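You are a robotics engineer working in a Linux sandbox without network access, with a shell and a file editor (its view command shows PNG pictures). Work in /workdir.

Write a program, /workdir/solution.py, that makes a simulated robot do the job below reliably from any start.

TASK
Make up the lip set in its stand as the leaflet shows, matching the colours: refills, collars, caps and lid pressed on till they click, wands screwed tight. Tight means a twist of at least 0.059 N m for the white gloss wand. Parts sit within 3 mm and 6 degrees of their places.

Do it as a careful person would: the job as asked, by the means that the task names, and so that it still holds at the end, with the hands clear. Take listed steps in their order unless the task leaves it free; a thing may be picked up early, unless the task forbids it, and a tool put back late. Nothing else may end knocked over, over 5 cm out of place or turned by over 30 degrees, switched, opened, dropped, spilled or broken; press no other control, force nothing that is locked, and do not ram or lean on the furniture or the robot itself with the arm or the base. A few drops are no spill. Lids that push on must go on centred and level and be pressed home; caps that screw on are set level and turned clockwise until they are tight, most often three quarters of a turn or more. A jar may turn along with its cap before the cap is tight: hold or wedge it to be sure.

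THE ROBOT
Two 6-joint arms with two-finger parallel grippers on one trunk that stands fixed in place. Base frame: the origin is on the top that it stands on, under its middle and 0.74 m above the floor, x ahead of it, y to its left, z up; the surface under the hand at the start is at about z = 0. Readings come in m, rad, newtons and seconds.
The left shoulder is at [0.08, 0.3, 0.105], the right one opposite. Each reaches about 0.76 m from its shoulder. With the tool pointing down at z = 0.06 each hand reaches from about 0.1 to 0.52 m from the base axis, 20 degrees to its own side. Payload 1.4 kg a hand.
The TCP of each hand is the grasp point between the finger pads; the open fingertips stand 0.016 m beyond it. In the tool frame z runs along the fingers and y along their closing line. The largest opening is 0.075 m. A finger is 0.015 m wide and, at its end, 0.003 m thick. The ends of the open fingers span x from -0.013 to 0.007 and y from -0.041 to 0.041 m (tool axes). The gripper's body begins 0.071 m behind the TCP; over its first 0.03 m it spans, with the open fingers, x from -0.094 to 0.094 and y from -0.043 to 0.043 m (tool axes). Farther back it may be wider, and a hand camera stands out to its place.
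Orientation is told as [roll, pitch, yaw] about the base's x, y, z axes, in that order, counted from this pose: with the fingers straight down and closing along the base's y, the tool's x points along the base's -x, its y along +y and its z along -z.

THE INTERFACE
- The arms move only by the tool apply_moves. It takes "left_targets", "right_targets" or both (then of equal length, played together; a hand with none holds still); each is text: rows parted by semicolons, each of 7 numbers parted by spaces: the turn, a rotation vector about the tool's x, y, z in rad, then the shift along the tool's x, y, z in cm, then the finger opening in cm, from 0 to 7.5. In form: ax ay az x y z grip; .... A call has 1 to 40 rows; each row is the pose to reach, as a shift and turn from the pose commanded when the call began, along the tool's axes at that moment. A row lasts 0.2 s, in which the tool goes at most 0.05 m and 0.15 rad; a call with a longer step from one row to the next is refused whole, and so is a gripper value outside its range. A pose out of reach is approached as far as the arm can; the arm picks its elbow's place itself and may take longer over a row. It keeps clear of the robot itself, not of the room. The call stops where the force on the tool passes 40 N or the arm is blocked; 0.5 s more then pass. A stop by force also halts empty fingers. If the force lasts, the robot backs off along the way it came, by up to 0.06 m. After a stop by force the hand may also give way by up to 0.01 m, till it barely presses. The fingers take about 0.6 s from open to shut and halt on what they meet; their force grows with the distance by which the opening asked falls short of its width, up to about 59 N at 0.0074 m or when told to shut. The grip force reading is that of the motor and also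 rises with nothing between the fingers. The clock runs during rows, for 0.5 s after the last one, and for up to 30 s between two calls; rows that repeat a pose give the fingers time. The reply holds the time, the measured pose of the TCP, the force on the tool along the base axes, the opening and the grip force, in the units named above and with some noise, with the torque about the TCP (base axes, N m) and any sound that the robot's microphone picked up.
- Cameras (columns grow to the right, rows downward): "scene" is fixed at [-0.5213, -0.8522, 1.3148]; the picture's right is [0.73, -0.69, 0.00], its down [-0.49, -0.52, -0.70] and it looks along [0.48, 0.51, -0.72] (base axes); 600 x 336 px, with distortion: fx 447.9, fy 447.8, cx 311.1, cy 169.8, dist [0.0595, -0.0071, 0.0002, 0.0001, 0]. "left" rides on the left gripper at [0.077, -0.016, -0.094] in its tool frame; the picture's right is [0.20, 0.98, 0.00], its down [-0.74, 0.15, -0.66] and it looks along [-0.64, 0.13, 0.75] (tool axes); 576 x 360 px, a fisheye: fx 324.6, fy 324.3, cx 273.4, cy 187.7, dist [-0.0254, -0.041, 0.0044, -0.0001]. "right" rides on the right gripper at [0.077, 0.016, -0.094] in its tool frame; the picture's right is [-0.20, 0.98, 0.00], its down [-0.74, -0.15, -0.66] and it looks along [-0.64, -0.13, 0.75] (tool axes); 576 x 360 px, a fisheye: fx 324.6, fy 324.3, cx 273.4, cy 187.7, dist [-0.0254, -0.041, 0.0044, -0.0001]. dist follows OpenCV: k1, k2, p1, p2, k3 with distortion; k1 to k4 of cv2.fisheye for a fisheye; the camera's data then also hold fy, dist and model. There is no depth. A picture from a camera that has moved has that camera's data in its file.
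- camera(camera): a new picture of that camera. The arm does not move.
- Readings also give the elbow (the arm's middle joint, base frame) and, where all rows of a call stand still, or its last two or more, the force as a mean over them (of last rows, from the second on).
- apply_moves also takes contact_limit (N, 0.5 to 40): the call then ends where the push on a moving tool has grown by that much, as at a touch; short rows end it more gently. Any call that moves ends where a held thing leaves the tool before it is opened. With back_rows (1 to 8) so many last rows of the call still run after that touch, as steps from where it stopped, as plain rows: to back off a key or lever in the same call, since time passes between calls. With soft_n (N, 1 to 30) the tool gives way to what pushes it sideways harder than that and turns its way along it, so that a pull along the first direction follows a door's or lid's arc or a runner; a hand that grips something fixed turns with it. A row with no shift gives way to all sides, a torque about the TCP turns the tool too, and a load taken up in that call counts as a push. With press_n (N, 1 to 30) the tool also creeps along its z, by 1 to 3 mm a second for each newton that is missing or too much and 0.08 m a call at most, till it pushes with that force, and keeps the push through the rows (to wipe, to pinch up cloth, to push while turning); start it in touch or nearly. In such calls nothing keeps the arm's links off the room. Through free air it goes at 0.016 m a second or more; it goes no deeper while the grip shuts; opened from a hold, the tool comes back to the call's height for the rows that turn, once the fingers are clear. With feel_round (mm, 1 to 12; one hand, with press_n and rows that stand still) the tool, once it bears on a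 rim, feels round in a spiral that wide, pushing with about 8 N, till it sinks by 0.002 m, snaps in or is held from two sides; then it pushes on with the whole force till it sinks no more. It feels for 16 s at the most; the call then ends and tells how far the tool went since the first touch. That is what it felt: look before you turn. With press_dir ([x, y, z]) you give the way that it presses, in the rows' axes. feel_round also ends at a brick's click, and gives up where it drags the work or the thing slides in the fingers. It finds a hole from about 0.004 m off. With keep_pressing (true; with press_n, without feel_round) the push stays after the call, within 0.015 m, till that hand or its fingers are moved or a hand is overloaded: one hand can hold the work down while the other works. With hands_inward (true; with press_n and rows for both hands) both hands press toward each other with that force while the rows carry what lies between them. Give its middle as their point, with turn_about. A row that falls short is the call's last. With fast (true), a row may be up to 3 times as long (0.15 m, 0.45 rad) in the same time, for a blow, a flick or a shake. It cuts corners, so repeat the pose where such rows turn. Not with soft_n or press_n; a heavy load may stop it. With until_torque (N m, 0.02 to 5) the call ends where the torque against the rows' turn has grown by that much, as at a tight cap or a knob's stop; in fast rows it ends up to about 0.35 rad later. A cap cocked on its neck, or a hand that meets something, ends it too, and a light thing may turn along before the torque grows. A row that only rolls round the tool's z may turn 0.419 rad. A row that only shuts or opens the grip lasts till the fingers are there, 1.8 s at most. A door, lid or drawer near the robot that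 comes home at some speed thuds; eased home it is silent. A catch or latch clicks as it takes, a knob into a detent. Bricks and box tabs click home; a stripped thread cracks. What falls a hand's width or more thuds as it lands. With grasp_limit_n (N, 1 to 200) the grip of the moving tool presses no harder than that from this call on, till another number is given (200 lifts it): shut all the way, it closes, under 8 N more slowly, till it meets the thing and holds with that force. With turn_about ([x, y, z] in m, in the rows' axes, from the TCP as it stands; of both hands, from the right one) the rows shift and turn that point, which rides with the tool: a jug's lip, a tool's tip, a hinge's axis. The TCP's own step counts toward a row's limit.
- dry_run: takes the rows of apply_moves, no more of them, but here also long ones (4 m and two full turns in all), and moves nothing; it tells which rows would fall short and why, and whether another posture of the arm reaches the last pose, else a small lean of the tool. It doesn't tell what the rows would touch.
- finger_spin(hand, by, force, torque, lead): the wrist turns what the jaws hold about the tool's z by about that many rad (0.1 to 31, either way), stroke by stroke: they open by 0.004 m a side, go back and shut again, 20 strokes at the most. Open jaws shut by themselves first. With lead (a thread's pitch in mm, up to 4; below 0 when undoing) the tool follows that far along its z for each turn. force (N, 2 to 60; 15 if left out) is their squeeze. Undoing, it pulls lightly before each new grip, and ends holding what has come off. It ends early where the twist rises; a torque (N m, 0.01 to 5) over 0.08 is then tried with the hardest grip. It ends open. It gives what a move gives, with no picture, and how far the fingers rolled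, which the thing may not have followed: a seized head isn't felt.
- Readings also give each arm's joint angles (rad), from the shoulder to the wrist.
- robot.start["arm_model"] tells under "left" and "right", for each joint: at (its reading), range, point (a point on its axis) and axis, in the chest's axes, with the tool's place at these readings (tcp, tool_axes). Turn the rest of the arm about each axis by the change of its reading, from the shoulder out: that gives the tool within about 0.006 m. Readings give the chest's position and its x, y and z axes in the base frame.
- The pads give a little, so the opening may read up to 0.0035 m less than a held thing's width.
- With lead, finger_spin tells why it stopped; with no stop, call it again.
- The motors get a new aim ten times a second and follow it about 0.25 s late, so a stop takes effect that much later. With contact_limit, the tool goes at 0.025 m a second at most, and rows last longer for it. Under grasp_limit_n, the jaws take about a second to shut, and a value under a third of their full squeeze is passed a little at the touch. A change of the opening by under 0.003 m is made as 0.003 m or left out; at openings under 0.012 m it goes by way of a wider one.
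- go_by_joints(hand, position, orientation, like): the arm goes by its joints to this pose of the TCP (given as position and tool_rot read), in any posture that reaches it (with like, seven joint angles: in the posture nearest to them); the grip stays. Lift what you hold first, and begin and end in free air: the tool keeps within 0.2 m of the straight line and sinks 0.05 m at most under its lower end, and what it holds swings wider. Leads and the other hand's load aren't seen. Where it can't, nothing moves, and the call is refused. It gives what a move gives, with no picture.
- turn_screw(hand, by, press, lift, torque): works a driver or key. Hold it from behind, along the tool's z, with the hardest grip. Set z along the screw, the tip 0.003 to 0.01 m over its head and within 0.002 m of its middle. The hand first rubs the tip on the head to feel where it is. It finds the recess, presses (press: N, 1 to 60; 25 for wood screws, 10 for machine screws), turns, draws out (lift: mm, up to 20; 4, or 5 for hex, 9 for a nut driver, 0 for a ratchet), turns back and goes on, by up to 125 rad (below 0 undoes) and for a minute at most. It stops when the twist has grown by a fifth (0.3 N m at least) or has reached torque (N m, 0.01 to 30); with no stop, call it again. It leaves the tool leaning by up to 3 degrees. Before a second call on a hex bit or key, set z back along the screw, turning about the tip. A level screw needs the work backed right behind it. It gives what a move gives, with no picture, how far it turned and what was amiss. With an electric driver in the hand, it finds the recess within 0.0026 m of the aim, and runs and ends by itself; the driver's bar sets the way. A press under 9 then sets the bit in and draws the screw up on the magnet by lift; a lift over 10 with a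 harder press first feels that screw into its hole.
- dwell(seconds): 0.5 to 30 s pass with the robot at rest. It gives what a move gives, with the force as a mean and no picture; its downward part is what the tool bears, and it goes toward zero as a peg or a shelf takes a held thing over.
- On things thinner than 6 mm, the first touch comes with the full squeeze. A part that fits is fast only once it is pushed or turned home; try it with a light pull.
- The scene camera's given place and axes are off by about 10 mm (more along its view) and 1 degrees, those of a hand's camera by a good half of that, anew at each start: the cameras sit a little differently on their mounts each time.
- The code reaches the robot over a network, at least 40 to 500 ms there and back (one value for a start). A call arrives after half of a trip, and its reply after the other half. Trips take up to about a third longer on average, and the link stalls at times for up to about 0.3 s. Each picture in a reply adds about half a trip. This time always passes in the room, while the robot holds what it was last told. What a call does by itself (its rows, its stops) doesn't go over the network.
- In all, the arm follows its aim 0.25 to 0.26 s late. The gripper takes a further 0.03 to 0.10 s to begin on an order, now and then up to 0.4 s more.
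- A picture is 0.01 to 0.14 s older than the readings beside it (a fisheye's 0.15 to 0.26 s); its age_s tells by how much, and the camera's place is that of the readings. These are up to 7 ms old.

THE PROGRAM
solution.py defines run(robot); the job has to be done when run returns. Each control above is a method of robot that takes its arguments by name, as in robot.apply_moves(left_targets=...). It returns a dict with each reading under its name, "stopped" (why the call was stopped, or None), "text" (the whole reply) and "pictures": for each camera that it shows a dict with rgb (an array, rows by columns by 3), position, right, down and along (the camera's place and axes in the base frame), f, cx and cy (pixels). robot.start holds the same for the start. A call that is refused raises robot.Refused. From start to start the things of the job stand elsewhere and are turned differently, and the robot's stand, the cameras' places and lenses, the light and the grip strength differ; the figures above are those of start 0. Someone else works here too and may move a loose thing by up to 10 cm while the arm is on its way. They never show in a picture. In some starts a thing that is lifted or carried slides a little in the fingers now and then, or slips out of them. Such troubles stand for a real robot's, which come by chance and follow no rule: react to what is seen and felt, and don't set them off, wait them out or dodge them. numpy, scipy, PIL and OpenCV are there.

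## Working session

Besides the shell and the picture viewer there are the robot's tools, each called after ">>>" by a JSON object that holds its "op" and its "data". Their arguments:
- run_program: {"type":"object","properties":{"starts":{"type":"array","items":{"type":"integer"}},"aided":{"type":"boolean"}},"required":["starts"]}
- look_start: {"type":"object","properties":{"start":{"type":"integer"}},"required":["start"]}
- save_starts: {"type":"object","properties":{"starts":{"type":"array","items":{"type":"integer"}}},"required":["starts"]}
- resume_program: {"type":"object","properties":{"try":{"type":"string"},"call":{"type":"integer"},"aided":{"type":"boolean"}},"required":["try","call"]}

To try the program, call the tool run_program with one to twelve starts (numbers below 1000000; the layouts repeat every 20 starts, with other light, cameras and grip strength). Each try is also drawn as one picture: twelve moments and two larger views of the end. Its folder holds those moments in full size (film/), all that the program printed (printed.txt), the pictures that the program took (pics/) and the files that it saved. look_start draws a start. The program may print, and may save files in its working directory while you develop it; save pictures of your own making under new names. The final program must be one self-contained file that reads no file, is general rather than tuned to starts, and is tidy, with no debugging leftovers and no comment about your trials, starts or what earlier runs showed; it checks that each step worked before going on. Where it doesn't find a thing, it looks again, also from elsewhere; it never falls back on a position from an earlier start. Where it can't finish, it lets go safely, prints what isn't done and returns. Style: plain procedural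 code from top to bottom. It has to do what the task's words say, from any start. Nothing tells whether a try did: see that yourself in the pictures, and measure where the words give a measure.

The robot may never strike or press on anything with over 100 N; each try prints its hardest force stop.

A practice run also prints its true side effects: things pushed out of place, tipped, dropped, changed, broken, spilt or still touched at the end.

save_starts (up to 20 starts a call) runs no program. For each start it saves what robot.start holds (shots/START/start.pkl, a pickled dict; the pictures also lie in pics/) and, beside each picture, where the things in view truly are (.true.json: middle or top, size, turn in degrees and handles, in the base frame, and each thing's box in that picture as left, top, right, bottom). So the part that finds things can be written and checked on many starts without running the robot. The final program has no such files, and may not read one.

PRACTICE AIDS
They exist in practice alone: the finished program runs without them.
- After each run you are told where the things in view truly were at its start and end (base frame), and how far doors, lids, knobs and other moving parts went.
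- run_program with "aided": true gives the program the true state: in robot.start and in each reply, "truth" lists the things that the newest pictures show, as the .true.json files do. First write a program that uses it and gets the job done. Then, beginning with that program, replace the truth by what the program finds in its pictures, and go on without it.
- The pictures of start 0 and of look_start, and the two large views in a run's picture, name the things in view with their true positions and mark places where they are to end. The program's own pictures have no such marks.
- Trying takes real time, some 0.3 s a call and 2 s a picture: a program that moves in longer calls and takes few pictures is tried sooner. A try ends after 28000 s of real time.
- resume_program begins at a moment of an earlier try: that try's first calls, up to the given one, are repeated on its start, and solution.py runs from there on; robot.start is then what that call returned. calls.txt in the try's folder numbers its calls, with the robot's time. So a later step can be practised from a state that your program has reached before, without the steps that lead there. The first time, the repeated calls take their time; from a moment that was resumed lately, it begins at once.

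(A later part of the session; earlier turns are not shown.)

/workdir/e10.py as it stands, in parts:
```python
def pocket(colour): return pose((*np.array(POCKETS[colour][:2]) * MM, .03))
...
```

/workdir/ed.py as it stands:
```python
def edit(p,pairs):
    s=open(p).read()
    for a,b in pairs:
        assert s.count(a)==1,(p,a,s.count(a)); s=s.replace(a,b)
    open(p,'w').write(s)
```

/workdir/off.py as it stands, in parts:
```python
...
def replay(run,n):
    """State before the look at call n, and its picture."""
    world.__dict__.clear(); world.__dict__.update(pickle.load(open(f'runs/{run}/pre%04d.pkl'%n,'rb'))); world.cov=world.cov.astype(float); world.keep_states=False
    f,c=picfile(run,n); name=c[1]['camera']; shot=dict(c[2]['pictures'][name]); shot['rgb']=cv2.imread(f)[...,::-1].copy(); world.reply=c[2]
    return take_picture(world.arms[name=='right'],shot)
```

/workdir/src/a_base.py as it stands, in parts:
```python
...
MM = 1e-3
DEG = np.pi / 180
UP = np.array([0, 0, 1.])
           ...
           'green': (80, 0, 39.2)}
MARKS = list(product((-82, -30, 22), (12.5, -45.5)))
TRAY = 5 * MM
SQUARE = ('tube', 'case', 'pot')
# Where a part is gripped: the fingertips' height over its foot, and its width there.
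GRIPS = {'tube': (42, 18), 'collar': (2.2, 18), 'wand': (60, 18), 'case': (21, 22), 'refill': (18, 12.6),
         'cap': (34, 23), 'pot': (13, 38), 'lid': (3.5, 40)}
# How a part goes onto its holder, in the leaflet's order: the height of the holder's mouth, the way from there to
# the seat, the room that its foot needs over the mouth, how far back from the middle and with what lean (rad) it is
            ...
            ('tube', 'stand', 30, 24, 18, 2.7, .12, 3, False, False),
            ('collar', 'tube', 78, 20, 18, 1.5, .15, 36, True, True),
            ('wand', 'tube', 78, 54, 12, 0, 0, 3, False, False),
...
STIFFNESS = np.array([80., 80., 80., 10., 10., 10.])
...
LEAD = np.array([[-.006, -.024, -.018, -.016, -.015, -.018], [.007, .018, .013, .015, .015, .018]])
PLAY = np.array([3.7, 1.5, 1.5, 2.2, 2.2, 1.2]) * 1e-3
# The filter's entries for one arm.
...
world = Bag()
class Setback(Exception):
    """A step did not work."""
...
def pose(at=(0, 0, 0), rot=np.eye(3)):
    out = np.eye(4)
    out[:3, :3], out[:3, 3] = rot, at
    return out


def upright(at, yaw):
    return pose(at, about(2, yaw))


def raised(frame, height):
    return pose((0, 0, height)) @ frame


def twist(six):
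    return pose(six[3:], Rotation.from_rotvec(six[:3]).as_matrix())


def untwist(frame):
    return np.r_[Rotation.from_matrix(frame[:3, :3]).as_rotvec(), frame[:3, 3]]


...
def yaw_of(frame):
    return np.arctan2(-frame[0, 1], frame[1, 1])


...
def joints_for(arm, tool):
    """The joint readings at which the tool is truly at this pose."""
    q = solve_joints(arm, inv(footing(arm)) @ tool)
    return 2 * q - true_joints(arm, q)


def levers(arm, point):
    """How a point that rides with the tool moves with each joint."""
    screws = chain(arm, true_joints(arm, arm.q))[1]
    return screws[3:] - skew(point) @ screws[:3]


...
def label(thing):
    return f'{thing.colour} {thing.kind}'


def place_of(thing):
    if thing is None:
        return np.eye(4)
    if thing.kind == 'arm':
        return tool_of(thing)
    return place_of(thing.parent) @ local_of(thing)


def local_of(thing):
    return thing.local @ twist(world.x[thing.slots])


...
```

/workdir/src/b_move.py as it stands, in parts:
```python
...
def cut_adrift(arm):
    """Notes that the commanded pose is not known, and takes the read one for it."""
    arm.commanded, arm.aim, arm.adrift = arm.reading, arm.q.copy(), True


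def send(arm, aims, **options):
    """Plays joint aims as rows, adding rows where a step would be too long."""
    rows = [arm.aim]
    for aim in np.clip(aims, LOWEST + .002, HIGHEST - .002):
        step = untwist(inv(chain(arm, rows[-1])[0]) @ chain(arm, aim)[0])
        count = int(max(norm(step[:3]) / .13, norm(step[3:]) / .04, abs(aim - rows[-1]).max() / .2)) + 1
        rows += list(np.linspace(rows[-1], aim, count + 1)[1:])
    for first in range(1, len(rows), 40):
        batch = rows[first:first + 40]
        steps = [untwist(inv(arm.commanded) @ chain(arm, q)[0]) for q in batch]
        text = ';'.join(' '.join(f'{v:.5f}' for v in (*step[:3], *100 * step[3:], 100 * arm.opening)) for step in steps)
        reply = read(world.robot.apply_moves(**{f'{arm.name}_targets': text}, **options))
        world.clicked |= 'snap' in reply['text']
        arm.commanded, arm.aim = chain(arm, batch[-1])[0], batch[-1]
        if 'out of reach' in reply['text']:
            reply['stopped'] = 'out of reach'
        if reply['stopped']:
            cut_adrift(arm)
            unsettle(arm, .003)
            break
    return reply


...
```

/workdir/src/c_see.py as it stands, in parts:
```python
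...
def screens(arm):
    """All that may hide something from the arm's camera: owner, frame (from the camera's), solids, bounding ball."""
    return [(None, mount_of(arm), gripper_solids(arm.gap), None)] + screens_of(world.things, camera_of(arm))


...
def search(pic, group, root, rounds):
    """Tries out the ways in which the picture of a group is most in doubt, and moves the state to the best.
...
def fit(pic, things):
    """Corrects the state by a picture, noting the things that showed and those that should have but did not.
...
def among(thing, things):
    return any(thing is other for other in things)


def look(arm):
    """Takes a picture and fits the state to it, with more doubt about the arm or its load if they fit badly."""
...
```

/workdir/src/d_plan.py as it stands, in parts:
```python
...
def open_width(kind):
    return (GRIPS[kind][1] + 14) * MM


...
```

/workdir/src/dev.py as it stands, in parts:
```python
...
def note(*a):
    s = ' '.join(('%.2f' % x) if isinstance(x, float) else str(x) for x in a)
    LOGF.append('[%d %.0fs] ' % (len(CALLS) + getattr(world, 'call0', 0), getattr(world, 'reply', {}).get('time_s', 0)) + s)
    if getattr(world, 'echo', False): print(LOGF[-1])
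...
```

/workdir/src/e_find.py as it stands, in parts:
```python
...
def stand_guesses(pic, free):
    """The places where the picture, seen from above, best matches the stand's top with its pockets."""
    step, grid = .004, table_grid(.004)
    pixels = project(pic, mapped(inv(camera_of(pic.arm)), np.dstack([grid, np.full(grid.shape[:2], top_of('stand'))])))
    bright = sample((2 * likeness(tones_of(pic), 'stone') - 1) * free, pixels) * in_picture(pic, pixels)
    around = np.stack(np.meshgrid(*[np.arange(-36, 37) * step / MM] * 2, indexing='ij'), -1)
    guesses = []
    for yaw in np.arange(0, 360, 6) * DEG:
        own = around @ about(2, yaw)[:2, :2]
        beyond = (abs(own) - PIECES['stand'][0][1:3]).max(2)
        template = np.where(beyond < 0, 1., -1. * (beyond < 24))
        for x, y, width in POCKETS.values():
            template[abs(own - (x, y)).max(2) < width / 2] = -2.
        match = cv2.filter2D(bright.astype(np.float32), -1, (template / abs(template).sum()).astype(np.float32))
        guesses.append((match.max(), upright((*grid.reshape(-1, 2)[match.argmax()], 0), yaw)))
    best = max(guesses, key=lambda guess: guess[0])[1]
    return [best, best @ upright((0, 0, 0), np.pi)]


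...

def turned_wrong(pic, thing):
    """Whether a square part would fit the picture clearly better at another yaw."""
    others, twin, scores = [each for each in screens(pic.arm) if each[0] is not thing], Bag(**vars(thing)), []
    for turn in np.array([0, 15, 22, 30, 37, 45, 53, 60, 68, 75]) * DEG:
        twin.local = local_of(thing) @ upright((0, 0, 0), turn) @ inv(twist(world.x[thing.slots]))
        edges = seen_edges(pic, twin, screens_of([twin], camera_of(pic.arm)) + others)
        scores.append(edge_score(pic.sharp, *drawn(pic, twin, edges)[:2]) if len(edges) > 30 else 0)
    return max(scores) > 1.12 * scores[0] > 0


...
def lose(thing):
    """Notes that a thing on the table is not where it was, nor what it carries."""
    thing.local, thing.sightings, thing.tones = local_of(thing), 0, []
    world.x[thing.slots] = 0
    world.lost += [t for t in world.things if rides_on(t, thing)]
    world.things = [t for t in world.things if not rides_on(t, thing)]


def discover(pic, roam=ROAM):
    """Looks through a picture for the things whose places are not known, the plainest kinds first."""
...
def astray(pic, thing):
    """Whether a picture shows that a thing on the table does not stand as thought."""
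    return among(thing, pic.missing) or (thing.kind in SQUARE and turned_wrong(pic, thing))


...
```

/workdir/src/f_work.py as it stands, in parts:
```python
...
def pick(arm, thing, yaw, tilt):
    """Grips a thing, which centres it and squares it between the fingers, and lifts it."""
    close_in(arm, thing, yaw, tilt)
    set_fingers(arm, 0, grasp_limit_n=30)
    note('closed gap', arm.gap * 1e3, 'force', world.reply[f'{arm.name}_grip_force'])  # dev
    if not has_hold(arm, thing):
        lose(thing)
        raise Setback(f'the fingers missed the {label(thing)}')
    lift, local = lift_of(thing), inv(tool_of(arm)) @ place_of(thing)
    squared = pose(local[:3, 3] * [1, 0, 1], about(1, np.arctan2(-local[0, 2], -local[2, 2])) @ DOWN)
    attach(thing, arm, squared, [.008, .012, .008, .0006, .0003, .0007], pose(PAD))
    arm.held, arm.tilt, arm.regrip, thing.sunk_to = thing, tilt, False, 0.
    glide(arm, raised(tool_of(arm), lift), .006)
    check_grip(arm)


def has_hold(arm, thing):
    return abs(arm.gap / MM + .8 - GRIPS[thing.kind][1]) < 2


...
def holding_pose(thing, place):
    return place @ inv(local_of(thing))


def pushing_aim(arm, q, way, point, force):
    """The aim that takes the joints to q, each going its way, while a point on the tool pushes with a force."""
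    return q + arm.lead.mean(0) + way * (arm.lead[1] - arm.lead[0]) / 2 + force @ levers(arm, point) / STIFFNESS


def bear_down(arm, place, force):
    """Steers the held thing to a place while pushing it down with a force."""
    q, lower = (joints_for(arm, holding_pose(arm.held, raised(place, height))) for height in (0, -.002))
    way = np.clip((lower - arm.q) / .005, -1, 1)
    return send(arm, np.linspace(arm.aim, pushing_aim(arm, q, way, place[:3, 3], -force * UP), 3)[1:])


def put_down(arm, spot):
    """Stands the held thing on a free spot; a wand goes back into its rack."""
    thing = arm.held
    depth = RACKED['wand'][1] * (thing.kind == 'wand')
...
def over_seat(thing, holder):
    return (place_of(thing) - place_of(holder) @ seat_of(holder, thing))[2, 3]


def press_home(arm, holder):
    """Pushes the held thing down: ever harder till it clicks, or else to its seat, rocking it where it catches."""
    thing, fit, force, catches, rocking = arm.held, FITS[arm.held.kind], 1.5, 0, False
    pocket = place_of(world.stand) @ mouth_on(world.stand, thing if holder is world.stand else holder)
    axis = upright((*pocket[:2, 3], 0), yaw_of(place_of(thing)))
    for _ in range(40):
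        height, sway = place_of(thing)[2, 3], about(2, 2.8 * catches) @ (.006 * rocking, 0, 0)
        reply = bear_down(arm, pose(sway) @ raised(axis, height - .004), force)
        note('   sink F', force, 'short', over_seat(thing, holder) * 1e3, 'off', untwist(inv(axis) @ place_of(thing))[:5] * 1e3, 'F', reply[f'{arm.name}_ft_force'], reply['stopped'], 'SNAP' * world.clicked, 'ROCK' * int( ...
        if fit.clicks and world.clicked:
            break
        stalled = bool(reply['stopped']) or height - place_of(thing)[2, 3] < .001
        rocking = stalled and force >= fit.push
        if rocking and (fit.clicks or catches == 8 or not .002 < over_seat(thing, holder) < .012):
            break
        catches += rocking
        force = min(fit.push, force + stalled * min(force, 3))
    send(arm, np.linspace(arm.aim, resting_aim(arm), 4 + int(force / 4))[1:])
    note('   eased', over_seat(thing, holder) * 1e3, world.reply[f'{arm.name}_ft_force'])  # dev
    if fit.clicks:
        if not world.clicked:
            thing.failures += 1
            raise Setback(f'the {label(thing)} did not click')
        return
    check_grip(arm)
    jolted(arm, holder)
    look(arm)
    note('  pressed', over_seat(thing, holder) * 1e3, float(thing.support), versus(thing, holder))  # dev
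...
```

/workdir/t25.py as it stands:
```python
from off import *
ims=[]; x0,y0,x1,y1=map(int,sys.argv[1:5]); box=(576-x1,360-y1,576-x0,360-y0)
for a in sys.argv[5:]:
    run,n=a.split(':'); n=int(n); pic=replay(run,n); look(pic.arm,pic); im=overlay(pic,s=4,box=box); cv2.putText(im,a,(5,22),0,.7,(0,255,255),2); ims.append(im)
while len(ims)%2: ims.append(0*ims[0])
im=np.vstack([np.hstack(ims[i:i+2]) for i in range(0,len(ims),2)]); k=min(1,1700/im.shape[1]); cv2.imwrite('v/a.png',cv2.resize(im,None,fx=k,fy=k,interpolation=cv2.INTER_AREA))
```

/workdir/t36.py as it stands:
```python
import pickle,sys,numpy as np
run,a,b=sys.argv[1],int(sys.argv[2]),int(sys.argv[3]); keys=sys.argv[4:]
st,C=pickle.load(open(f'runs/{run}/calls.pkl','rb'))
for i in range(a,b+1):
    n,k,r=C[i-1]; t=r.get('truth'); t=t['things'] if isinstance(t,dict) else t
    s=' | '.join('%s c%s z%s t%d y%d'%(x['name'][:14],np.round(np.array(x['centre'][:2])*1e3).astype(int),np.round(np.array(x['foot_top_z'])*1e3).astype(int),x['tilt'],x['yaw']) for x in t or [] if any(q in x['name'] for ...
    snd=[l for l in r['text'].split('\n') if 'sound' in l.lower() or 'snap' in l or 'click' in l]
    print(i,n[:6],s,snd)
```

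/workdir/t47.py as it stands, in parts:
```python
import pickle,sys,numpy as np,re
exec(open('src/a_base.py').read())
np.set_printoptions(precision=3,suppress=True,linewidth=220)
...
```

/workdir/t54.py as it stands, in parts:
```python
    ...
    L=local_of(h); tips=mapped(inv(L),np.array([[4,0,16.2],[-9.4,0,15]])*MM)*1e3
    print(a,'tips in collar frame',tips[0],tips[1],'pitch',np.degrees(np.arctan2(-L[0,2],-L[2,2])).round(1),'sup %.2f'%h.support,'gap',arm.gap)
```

View /workdir/v/a.png

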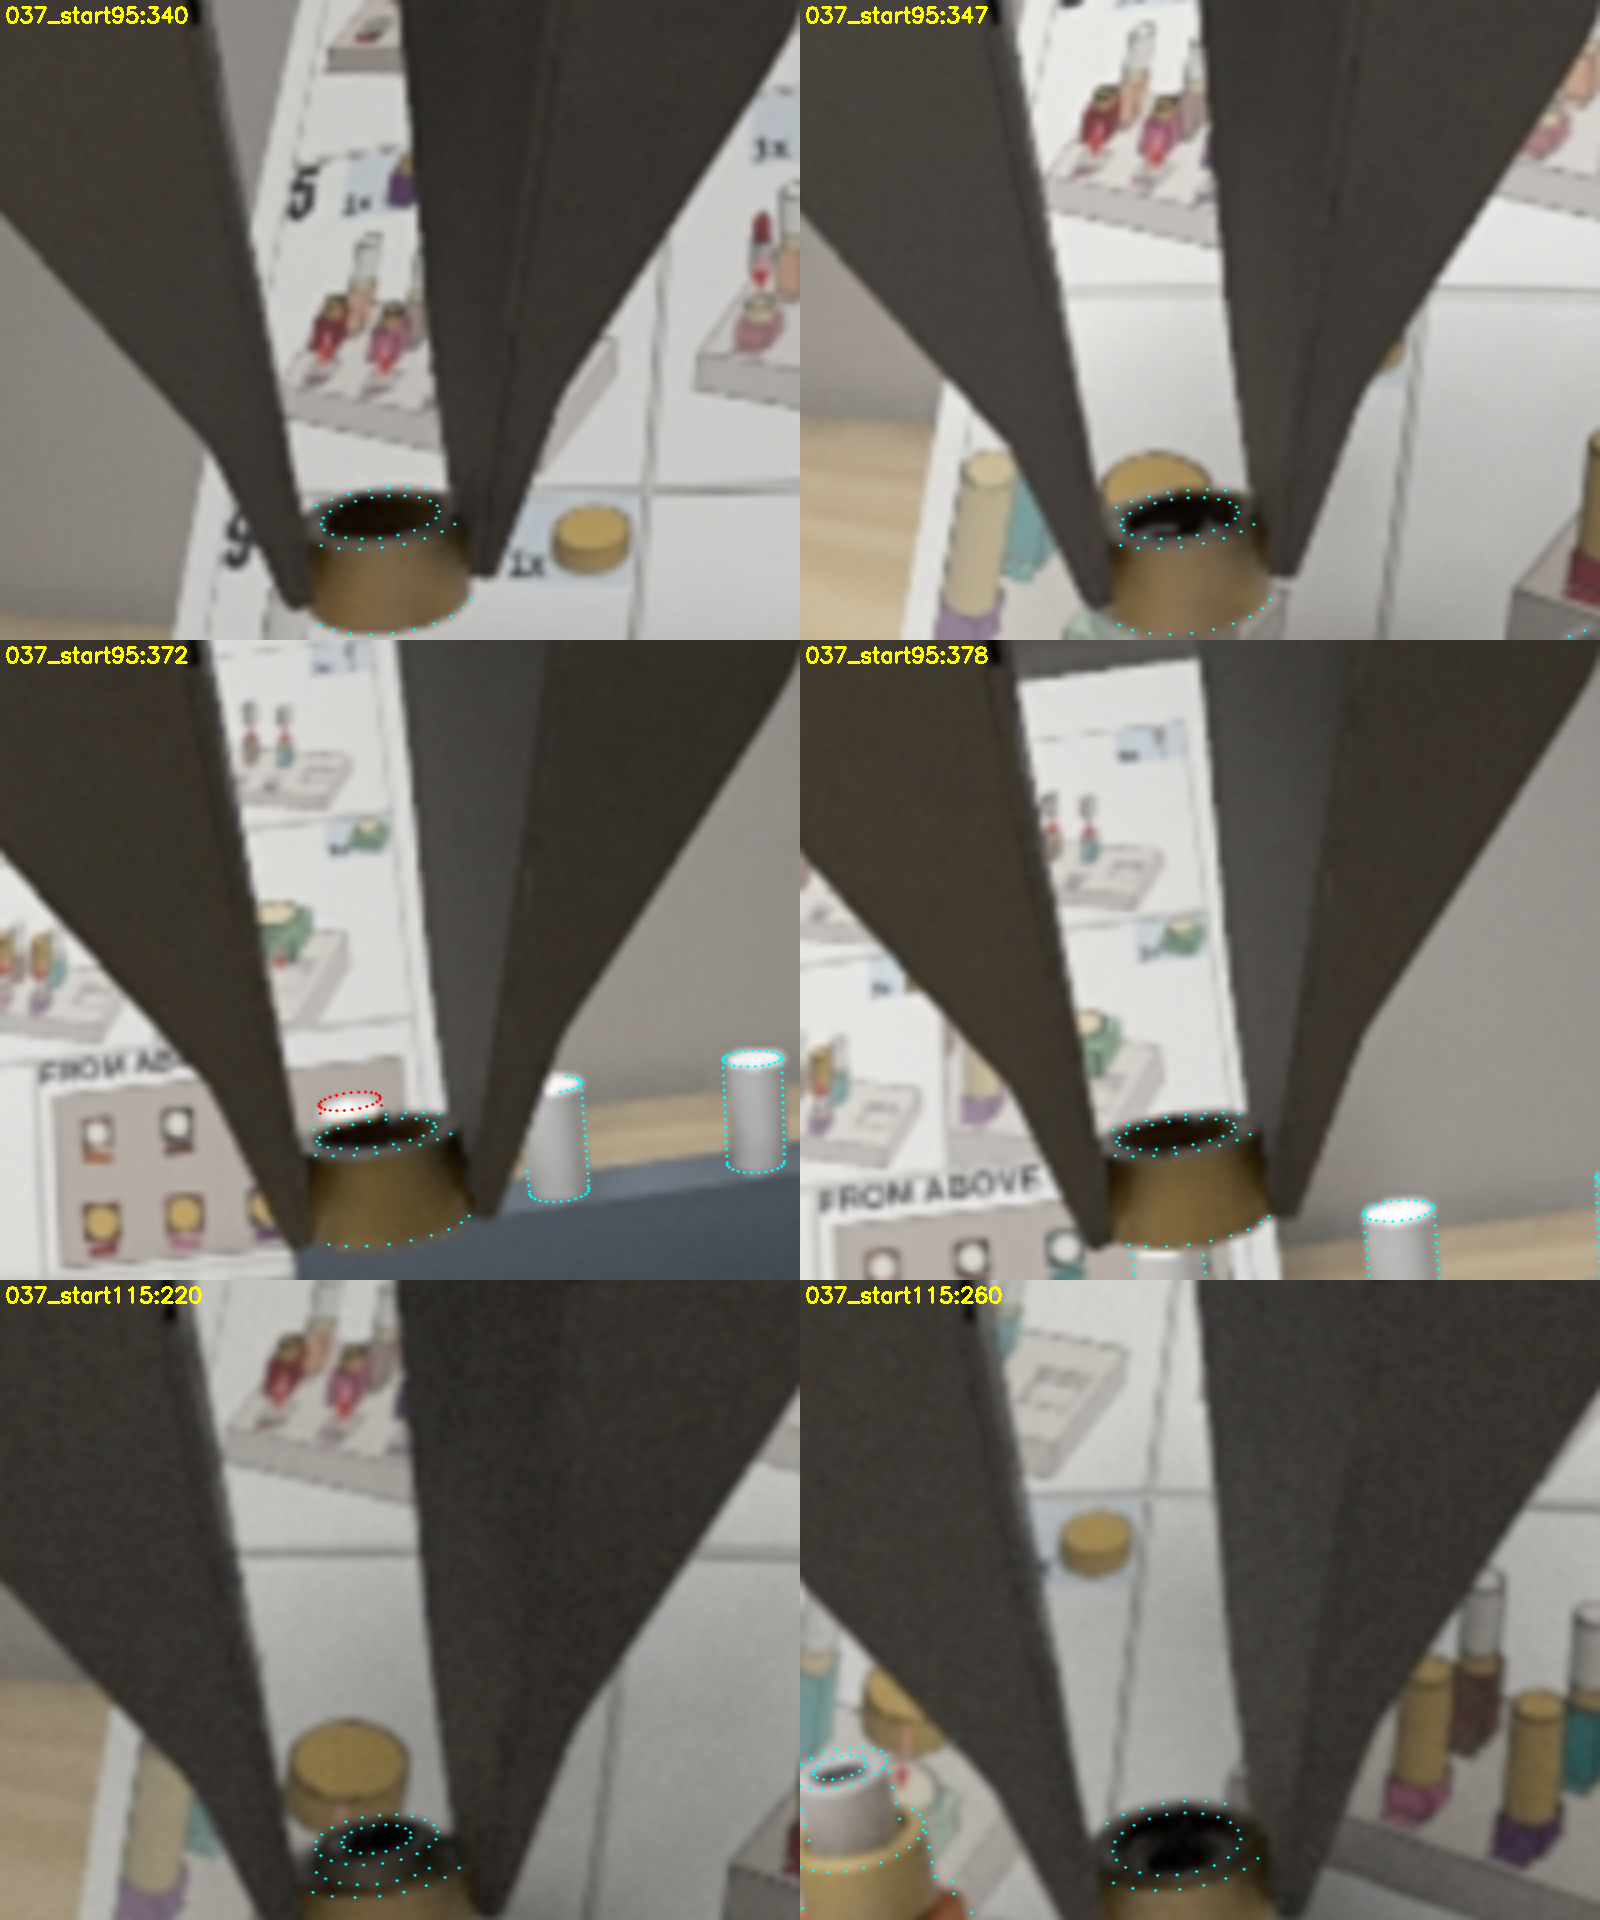

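```bash
cd /workdir && grep -B32 "SETBACK the gold collar did not" runs/037_start93/log.txt | grep -v "look right\|look left" | cut -c1-170; echo; grep -B34 "SETBACK the white wand is stuck" runs/037_start115/log.txt | cut -c1-170;  python t23.py 037_start81
```

```text
[163 288s]   hover [   3.5  -150.04   -0.48   -0.62   -0.1     4.67] sup 0.53 0.69 ERR [ 1.04 -1.44 -0.38] tilt 20
[164 292s]    slid [   1.56 -154.08   -1.03    3.88   -0.93    0.48] [-6.1, 7.6, 2.5]
[165 295s]    righted [-3.44 -0.56 -2.32  3.61 -1.77 -0.05] [0.7, -1.2, 1.1]
[166 295s]    seen [ -2.49 -20.55  -1.35   3.09  -2.86   0.26] 0.47 0.88 ERR [ 0.29 -0.33 -0.75] tilt 16
[174 307s]   hover [   3.65 -151.03   -1.26   -2.27   -0.22    5.79] sup 0.55 0.80 ERR [ 0.55 -0.57 -0.27] tilt 19
[175 311s]    slid [   1.68 -155.12   -1.81    2.72   -0.91    0.41] [-5.9, 5.8, 2.9]
[176 313s]    righted [-4.84  8.21 -2.98  1.91 -1.93 -4.39] [-1.9, 1.2, -1.4]
[177 313s]    seen [-3.16 21.26 -1.1   0.25 -1.5  -4.02] 0.42 0.82 ERR [-0.05  0.31 -0.02] tilt 16
[177 313s] ENTERED gold collar 1
[178 314s]    sink F 1.50 short 15.49 off [ -1.95 -11.06  -0.37   0.81  -1.27] F [4.2, -6.9, 4.9] None  
[179 316s]    sink F 3.00 short 13.90 off [ -1.95 -13.08  -0.41   2.05  -1.32] F [0.4, -3.4, 11.0] None  
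[180 317s]    sink F 3.00 short 13.80 off [ -1.95 -13.09  -0.41   1.99  -1.4 ] F [0.6, -3.4, 10.8] None  
[181 318s]    sink F 6.00 short 13.38 off [ -1.98 -11.08  -0.39   1.74  -1.35] F [0.5, -2.4, 13.0] None  
[182 319s]    sink F 9.00 short 13.08 off [ 0.91 -9.1   0.15  1.47 -1.63] F [0.8, -2.8, 16.6] None  
[183 320s]    sink F 12.00 short 4.51 off [-1.36  6.91 -0.08 -1.42 -1.48] F [-0.9, 0.4, 4.4] None  
[184 322s]    sink F 12.00 short 0.64 off [-1.37  4.89 -2.15 -1.57 -1.84] F [4.9, -5.9, 6.2] None  
[185 323s]    sink F 12.00 short 0.07 off [-0.4   2.81 -0.01 -1.44 -1.52] F [2.6, -4.1, 7.6] None  
[186 324s]    sink F 15.00 short -0.63 off [-1.39  2.82 -1.19 -1.47 -1.89] F [3.0, -2.2, 11.2] None  
[187 325s]    sink F 18.00 short -1.02 off [-0.42  2.8  -0.02 -1.67 -1.46] F [2.5, -2.5, 14.1] None  
[188 326s]    sink F 21.00 short -1.33 off [-0.41  2.83 -3.04 -2.04 -2.46] F [2.8, -2.1, 17.9] None  
[189 327s]    sink F 24.00 short -1.92 off [-0.42  2.85 -2.03 -2.09 -1.52] F [1.8, -2.8, 19.5] None  
[190 328s]    sink F 27.00 short -2.44 off [-0.45  4.86 -2.02 -2.27 -1.54] F [1.5, -1.5, 22.2] None  
[191 330s]    sink F 30.00 short -3.87 off [ 1.42  9.83 -1.64 -3.96 -1.77] F [2.0, -1.5, 24.9] None  
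[192 331s]    sink F 30.00 short -3.87 off [ 0.42  9.8  -0.82 -3.98 -1.64] F [0.2, -0.7, 24.6] None  
[193 332s]    sink F 33.00 short -4.69 off [ 0.39 11.81 -0.8  -4.01 -1.63] F [1.0, -1.4, 27.1] None  
[194 333s]    sink F 36 short -8.16 off [ 1.27 18.83 -1.58 -4.8  -1.96] F [1.9, -2.2, 30.5] None  
[195 334s]    sink F 36 short -7.59 off [ 0.34 11.77 -1.84 -4.83 -2.01] F [2.7, -2.1, 28.8] None  
[196 337s]    eased 12.58 [2.0, -1.7, -1.0]
[196 337s] SETBACK the gold collar did not click

[319 548s] ==== white wand orange tube right tilt 36.00 cost 6.51 spot None
[321 551s]       look right share 0.82  missing [] held  cpu 0.17
[324 555s]       look right share 0.79  missing [] held  cpu 0.10
[324 555s] pick h 27.40 miss [ 1.21 -5.12 -3.16 -1.58  1.02 -0.72] sup 0.76
[327 558s]       look right share 0.78  missing [] held  cpu 0.11
[327 558s] pick h 3.00 miss [ 0.17 -3.37 -1.37 -2.12  0.01 -1.27] sup 0.77
[332 567s] closed gap 16.80 force 28.20
[333 570s] checkpoint 333
[335 573s]       look right share 0.94  missing [] held 0.84 cpu 0.13
[337 576s]       look right share 0.89  missing [] held 0.79 cpu 0.13
[337 576s] over [ -5.61 -11.27  -2.4    1.71   0.47  13.29] in hand [ -3.39 -24.2    0.05   0.73  -0.26   0.91] sup 0.79 0.74
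[341 581s]       look right share 0.79  missing [] held 0.69 cpu 0.14
[342 583s]   hover [-6.49  0.66  2.18 -0.11 -0.2   6.3 ] sup 0.69 0.74 ERR [-1.2  -0.97  1.25] tilt 2
[343 587s]    slid [-7.52 26.75  3.54 -2.03 -0.06 -5.32] [0.8, 0.7, 3.1]
[344 589s]    righted [ -2.79  28.15   2.44  -3.57   0.05 -19.93] [-0.3, -0.5, -2.4]
[345 589s]       look right share 0.88  missing [] held 0.94 cpu 0.19
[345 589s]    seen [ -2.03  31.95  -0.68  -1.24  -0.17 -20.34] 0.94 0.87 ERR [-1.64  0.27  2.55] tilt 3
[345 589s] ENTERED white wand 0
[346 591s]    sink F 1.50 short 10.80 off [-1.47 25.93 -1.67 -3.34  0.17] F [9.6, 7.9, 3.3] None  
[347 592s]    sink F 1.50 short 6.01 off [-2.66 -4.85 -0.41  1.57  0.29] F [8.7, 7.3, 4.4] None  
[348 593s]    sink F 1.50 short 5.76 off [ -0.8  -19.14  -1.1    3.57   0.1 ] F [7.3, 6.1, 6.5] None  
[349 594s]    sink F 3 short 4.60 off [ -4.15 -15.15   0.58   2.76   0.01] F [3.6, 3.6, 7.9] None  
[350 595s]    sink F 3 short 4.30 off [ -2.47 -15.15  -0.27   2.83   0.2 ] F [1.2, 1.1, 8.1] None  
[351 596s]    sink F 3 short 5.47 off [ -5.41 -24.44  -2.47   3.     2.6 ] F [8.8, 4.4, 6.5] None  ROCK
[352 597s]    sink F 3 short 5.07 off [ 14.87 -10.53  -0.06   2.29  -1.7 ] F [-8.8, -6.0, -1.0] None  ROCK
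[353 598s]    sink F 3 short 4.58 off [ -9.35 -12.86  -2.21   3.     3.35] F [-1.1, -1.5, 4.8] None  ROCK
[354 600s]    sink F 3 short 5.57 off [ 12.56 -25.07   0.56   3.21  -1.69] F [7.0, 6.2, 7.3] None  ROCK
[355 601s]    sink F 3 short 5.10 off [-7.54 -6.4  -0.84  3.93  2.56] F [-7.9, -8.0, -1.0] None  ROCK
[356 602s]    sink F 3 short 5.37 off [  3.18 -25.95   1.92   1.13  -1.37] F [7.5, 5.3, 6.1] None  ROCK
[357 603s]    sink F 3 short 5.01 off [ 2.54 -3.17  5.36  4.3   1.76] F [-8.3, -7.3, -0.6] None  ROCK
[358 604s]    sink F 3 short 5.74 off [  0.64 -26.94  -3.04   1.98   1.24] F [8.3, 5.5, 6.0] None  ROCK
[359 605s]    eased 6.41 [-4.4, -3.4, -2.3]
[360 605s]       look right share 0.85  missing [] held 0.80 cpu 0.25
[360 605s]   pressed 5.96 0.80 ERR [-0.8  -0.62  0.89] tilt 1
[360 605s] SETBACK the white wand is stuck on its way
037_start81 [1076 2195s] c 8 0.09 0.27; 8 0.09 0.26; 8 0.10 0.24 | []
tube [3] z [0.28 0.3  0.37 0.53 0.57] sup [0.81 0.81 0.83]
collar [3] z [0.48 0.51 0.61 0.7  0.72] sup [0.69 0.7  0.74]
wand [3] z [-1.22 -1.16 -0.9   0.25  0.54] sup [0.6  0.65 0.85]
case [3] z [0.25 0.33 0.64 1.14 1.27] sup [0.69 0.69 0.7 ]
refill [3] z [-0.23 -0.13  0.29  0.63  0.71] sup [0.72 0.73 0.75]
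cap [3] z [-1.23 -1.11 -0.65 -0.44 -0.39] sup [0.61 0.63 0.72]
pot [1] z [0.33 0.33 0.33 0.33 0.33] sup [0.58 0.58 0.58]
lid [1] z [-0.06 -0.06 -0.06 -0.06 -0.06] sup [0.85 0.85 0.85]
```

```bash
cd /workdir && sed -n '/^\[14[0-9] /,/^\[164 /p' runs/037_start93/log.txt | cut -c1-170 | head -30; ls runs/037_start93/pre01[4-7]* | xargs -n1 basename | tr '\n' ' '
```

```text
[141 255s]       look left share 0.89  missing [] held  cpu 0.14
[145 261s]       look left share 0.91  missing [] held  cpu 0.10
[145 261s] pick h 17.30 miss [-0.34  8.66 -0.06  2.25 -1.64  1.81] sup 0.96
[149 266s]       look left share 0.84  missing [] held  cpu 0.08
[149 266s] pick h 3.00 miss [-0.55  3.23  3.18  0.97 -1.35  1.5 ] sup 0.90
[153 273s] closed gap 18.50 force 27.90
[154 275s] checkpoint 154
[156 279s]       look left share 0.53  missing [] held 0.43 cpu 0.18
[158 281s]       look left share 0.60  missing [] held 0.50 cpu 0.16
[158 281s] over [   3.29 -135.56    1.68   -1.52   -0.44   14.73] in hand [ 1.17 32.59 -0.03  0.04 -0.02  2.83] sup 0.50 0.71
[163 288s]       look left share 0.63  missing [] held 0.53 cpu 0.15
[163 288s]   hover [   3.5  -150.04   -0.48   -0.62   -0.1     4.67] sup 0.53 0.69 ERR [ 1.04 -1.44 -0.38] tilt 20
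[164 292s]    slid [   1.56 -154.08   -1.03    3.88   -0.93    0.48] [-6.1, 7.6, 2.5]
pre0141.pkl pre0145.pkl pre0149.pkl pre0156.pkl pre0158.pkl pre0163.pkl pre0166.pkl pre0168.pkl pre0172.pkl pre0177.pkl 
```

```bash
cd /workdir && python t25.py 190 70 390 230 037_start93:149 037_start93:156 037_start93:158 037_start93:166; python - <<'EOF'
import pickle,re,glob,numpy as np,collections
D=collections.defaultdict(list)
for f in glob.glob('/workdir/runs/03[127]_*/log.txt'):
    kind=None
    for l in open(f):
        m=re.search(r'==== \w+ (\w+)',l)
        if m: kind=m.group(1)
        m=re.search(r'closed gap ([\d.]+)',l)
        if m: D[kind].append(float(m.group(1)))
for k,v in D.items(): print(k,len(v),np.round(np.percentile(v,[0,1,5,50,95,99,100]),1))
EOF
python t36.py 037_start93 145 166 collar | cut -c1-250
```

```text
tube 96 [17.2 17.3 17.3 17.5 17.6 17.7 17.7]
collar 83 [16.6 16.6 16.6 16.8 17.  17.4 18.5]
wand 71 [16.6 16.6 16.7 16.9 17.  17.1 17.2]
case 67 [20.9 21.  21.  21.2 21.3 21.4 21.5]
refill 67 [11.2 11.2 11.3 11.5 11.8 11.8 11.8]
cap 78 [21.8 21.8 22.  22.1 22.3 22.4 22.4]
pot 32 [36.9 37.  37.1 37.2 37.4 37.4 37.4]
lid 22 [38.6 38.6 38.6 38.9 39.1 39.2 39.2]
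145 camera gold gloss col c[ 219 -143] z[ 5 15] t0 y92 []
146 apply_ gold gloss col c[ 219 -143] z[ 5 15] t0 y92 []
147 apply_ gold gloss col c[ 219 -143] z[ 5 15] t0 y92 []
148 apply_ gold gloss col c[ 219 -143] z[ 5 15] t0 y92 []
149 camera gold gloss col c[ 219 -143] z[ 5 15] t0 y92 []
150 apply_ gold gloss col c[ 219 -143] z[ 5 15] t0 y92 []
151 apply_ gold gloss col c[ 219 -143] z[ 5 15] t0 y92 []
152 apply_ gold gloss col c[ 219 -143] z[ 5 15] t0 y92 []
153 apply_ gold gloss col c[ 220 -143] z[ 4 21] t17 y94 []
154 apply_ gold gloss col c[ 220 -144] z[12 28] t17 y94 []
155 apply_ gold gloss col c[292 -10] z[139 155] t19 y111 []
156 camera gold gloss col c[292 -10] z[139 155] t19 y111 []
157 apply_ gold gloss col c[296 -17] z[ 96 112] t19 y111 []
158 camera gold gloss col c[296 -17] z[ 96 112] t19 y111 []
159 apply_ gold gloss col c[297 -18] z[ 96 113] t20 y111 []
160 apply_ gold gloss col c[298 -19] z[ 99 115] t20 y111 []
161 apply_ gold gloss col c[297 -18] z[ 85 102] t19 y111 []
162 apply_ gold gloss col c[297 -18] z[ 86 103] t20 y111 []
163 camera gold gloss col c[297 -18] z[ 86 103] t20 y111 []
164 apply_ gold gloss col c[299 -21] z[83 99] t20 y111 []
165 apply_ gold gloss col c[299 -23] z[82 98] t16 y111 []
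166 camera gold gloss col c[299 -23] z[82 98] t16 y111 []
```

View /workdir/v/a.png

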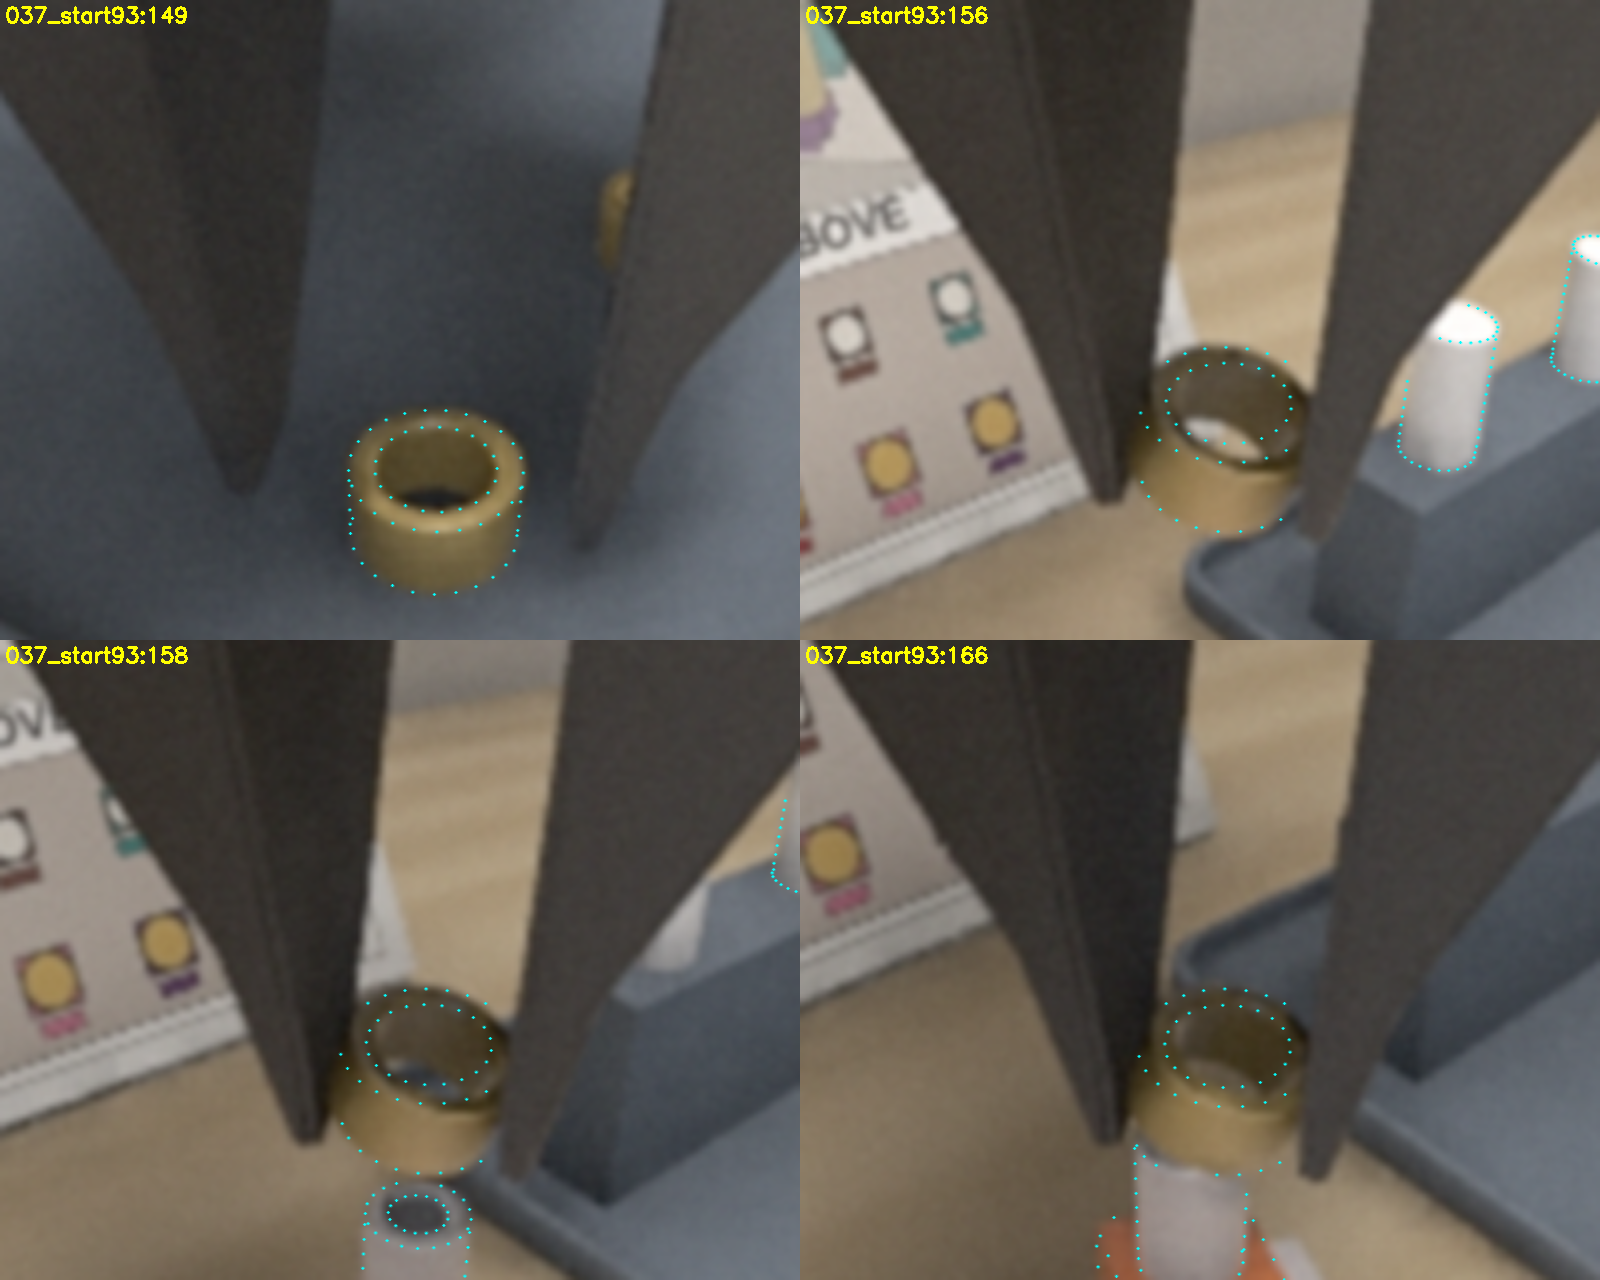

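```bash
cd /workdir && cp -r src old/src_ctx9 && python - <<'EOF'
from ed import edit
edit('src/a_base.py',[
("""# Where a part is gripped: the fingertips' height over its foot, and its width there.
GRIPS = {'tube': (42, 18), 'collar': (2.2, 18), 'wand': (60, 18), 'case': (21, 22), 'refill': (18, 12.6),
         'cap': (34, 23), 'pot': (13, 38), 'lid': (3.5, 40)}
""","""# How a part is gripped: the fingertips' height over its foot, and the opening that the fingers read on it.
GRIPS = {'tube': (42, 17.5), 'collar': (2.6, 16.8), 'wand': (60, 16.9), 'case': (21, 21.2), 'refill': (18, 11.5),
         'cap': (34, 22.1), 'pot': (13, 37.2), 'lid': (3.5, 38.9)}
"""),
("('collar', 'tube', 78, 20, 18, 1.5, .15, 36, True, True)","('collar', 'tube', 78, 20, 18, 1.5, .15, 30, True, True)"),
("""MARKS = list(product((-82, -30, 22), (12.5, -45.5)))
""","""MARKS = list(product((-82, -30, 22), (12.5, -45.5)))
PITCH = 52 * MM
"""),
("""PLAY = np.array""","""# How far the aim may be ahead of a joint before the robot takes the arm for blocked and lets up.
STRAIN = .14
PLAY = np.array"""),
])
edit('src/b_move.py',[
("""    if reply['stopped']:
        raise Setback(f'the {arm.name} arm was stopped: {reply["stopped"]}')
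""","""    if reply['stopped'] or abs(arm.q - last).max() > STRAIN:
        cut_adrift(arm)
        raise Setback(f'the {arm.name} arm did not get there: {reply["stopped"]}')
""")])
edit('src/d_plan.py',[("(GRIPS[kind][1] + 14) * MM","(GRIPS[kind][1] + 15) * MM")])
edit('src/e_find.py',[
("""    return [best, best @ upright((0, 0, 0), np.pi)]
""","""    return [best @ upright((shift, 0, 0), turn) for shift in (0, -PITCH, PITCH) for turn in (0, np.pi)]
"""),
('''def turned_wrong(pic, thing):
    """Whether a square part would fit the picture clearly better at another yaw."""
    others, twin, scores = [each for each in screens(pic.arm) if each[0] is not thing], Bag(**vars(thing)), []
    for turn in np.array([0, 15, 22, 30, 37, 45, 53, 60, 68, 75]) * DEG:
        twin.local = local_of(thing) @ upright((0, 0, 0), turn) @ inv(twist(world.x[thing.slots]))
''','''def mistaken(pic, thing):
    """Whether a square part would fit the picture clearly better at another yaw, or the stand one pocket along."""
    others, twin, scores = [each for each in screens(pic.arm) if each[0] is not thing], Bag(**vars(thing)), []
    shifts = [pose((shift, 0, 0)) for shift in (0, -PITCH, PITCH)]
    turns = [upright((0, 0, 0), turn * DEG) for turn in (0, 15, 22, 30, 37, 45, 53, 60, 68, 75)]
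    for change in shifts if thing.kind == 'stand' else turns:
        twin.local = local_of(thing) @ change @ inv(twist(world.x[thing.slots]))
'''),
("(thing.kind in SQUARE and turned_wrong(pic, thing))","(thing.kind in SQUARE + ('stand',) and mistaken(pic, thing))"),
])
edit('src/f_work.py',[
("""    if not has_hold(arm, thing):
        lose(thing)
        raise Setback(f'the fingers missed the {label(thing)}')
    lift,""","""    if not has_hold(arm, thing, .9):
        lose(thing)
        raise Setback(f'the fingers did not close squarely on the {label(thing)}')
    lift,"""),
("""def has_hold(arm, thing):
    return abs(arm.gap / MM + .8 - GRIPS[thing.kind][1]) < 2
""","""def has_hold(arm, thing, within=2.2):
    return abs(arm.gap / MM - GRIPS[thing.kind][1]) < within
"""),
('''def bear_down(arm, place, force):
    """Steers the held thing to a place while pushing it down with a force."""
    q, lower = (joints_for(arm, holding_pose(arm.held, raised(place, height))) for height in (0, -.002))
    way = np.clip((lower - arm.q) / .005, -1, 1)
    return send(arm, np.linspace(arm.aim, pushing_aim(arm, q, way, place[:3, 3], -force * UP), 3)[1:])
''','''def bear_down(arm, place, force):
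    """Steers the held thing to a place while pushing it down with a force, gripping hard enough that it won't slide."""
    q, lower = (joints_for(arm, holding_pose(arm.held, raised(place, height))) for height in (0, -.002))
    way = np.clip((lower - arm.q) / .005, -1, 1)
    reply = send(arm, np.linspace(arm.aim, pushing_aim(arm, q, way, place[:3, 3], -force * UP), 3)[1:],
                 grasp_limit_n=max(30, 3.3 * force))
    note('   sink F', force, 'short', over_seat(arm.held, world.holder) * 1e3 if force else '', 'F', reply[f'{arm.name}_ft_force'], reply['stopped'], 'SNAP' * world.clicked, 'gap', arm.gap * 1e3, reply[f'{arm.name}_grip_force'])  # dev
    if reply['stopped'] or (force > 15 and reply[f'{arm.name}_ft_force'][2] < force / 3):
        cut_adrift(arm)
'''),
("""    axis = upright((*pocket[:2, 3], 0), yaw_of(place_of(thing)))
    for _ in range(40):
""","""    axis = upright((*pocket[:2, 3], 0), yaw_of(place_of(thing)))
    hardest = min(fit.push, STRAIN / abs(levers(arm, place_of(thing)[:3, 3])[2] / STIFFNESS).max())
    world.holder = holder  # dev
    for _ in range(40):
"""),
("""        reply = bear_down(arm, pose(sway) @ raised(axis, height - .004), force)
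        note('   sink F', force, 'short', over_seat(thing, holder) * 1e3, 'off', untwist(inv(axis) @ place_of(thing))[:5] * 1e3, 'F', reply[f'{arm.name}_ft_force'], reply['stopped'], 'SNAP' * world.clicked, 'ROCK' * int(rocking))  # dev
        if fit.clicks and world.clicked:
            break
        stalled = bool(reply['stopped']) or height - place_of(thing)[2, 3] < .001
        rocking = stalled and force >= fit.push
""","""        bear_down(arm, pose(sway) @ raised(axis, height - .004), force)
        if arm.adrift or (fit.clicks and world.clicked):
            break
        stalled = height - place_of(thing)[2, 3] < .001
        rocking = stalled and force >= hardest
"""),
("force = min(fit.push, force + stalled","force = min(hardest, force + stalled"),
("""    note('   eased', over_seat(thing, holder) * 1e3, world.reply[f'{arm.name}_ft_force'])  # dev
""","""    note('   eased', over_seat(thing, holder) * 1e3, world.reply[f'{arm.name}_ft_force'], 'hardest', float(hardest))  # dev
"""),
])
EOF
cat e22.py; cat > t55.py <<'EOF'
# stand: correct vs shifted twins over recorded looks
from off import *
import re
for a in sys.argv[1:]:
    run,n=a.split(':'); n=int(n); pic=replay(run,n); look(pic.arm,pic)
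    if among(world.stand,world.things): print(a,'sup %.2f'%world.stand.support,'mistaken',mistaken(pic,world.stand))
    else:
        t0=time.process_time(); discover(pic); print(a,'found',among(world.stand,world.things),place_of(world.stand)[:3,3],'sup %.2f'%world.stand.support,'%.2fs'%(time.process_time()-t0))
EOF
python t55.py 037_start90:7 037_start90:9 037_start90:18 037_start90:20 037_start90:38 037_start90:40 037_start90:47 037_start90:82
```

```text
def run(robot):
    restore(robot, '/workdir/runs/RUN/stateNNNN.pkl'); world.clicked = False; world.echo = True; world.keep_states = False
    try:
        for step in STEPS: print(persist(str(step), fit_part, *step))
    except Exception as e: print(traceback.format_exc())
    finally: dump()
037_start90:7 found True [0.26 0.03 0.  ] sup 1.00 3.08s
037_start90:9 sup 0.91 mistaken False
037_start90:18 sup 0.61 mistaken True
037_start90:20 sup 0.91 mistaken False
037_start90:38 sup 0.51 mistaken True
037_start90:40 sup 0.47 mistaken True
037_start90:47 sup 0.49 mistaken True
037_start90:82 sup 0.94 mistaken False
```

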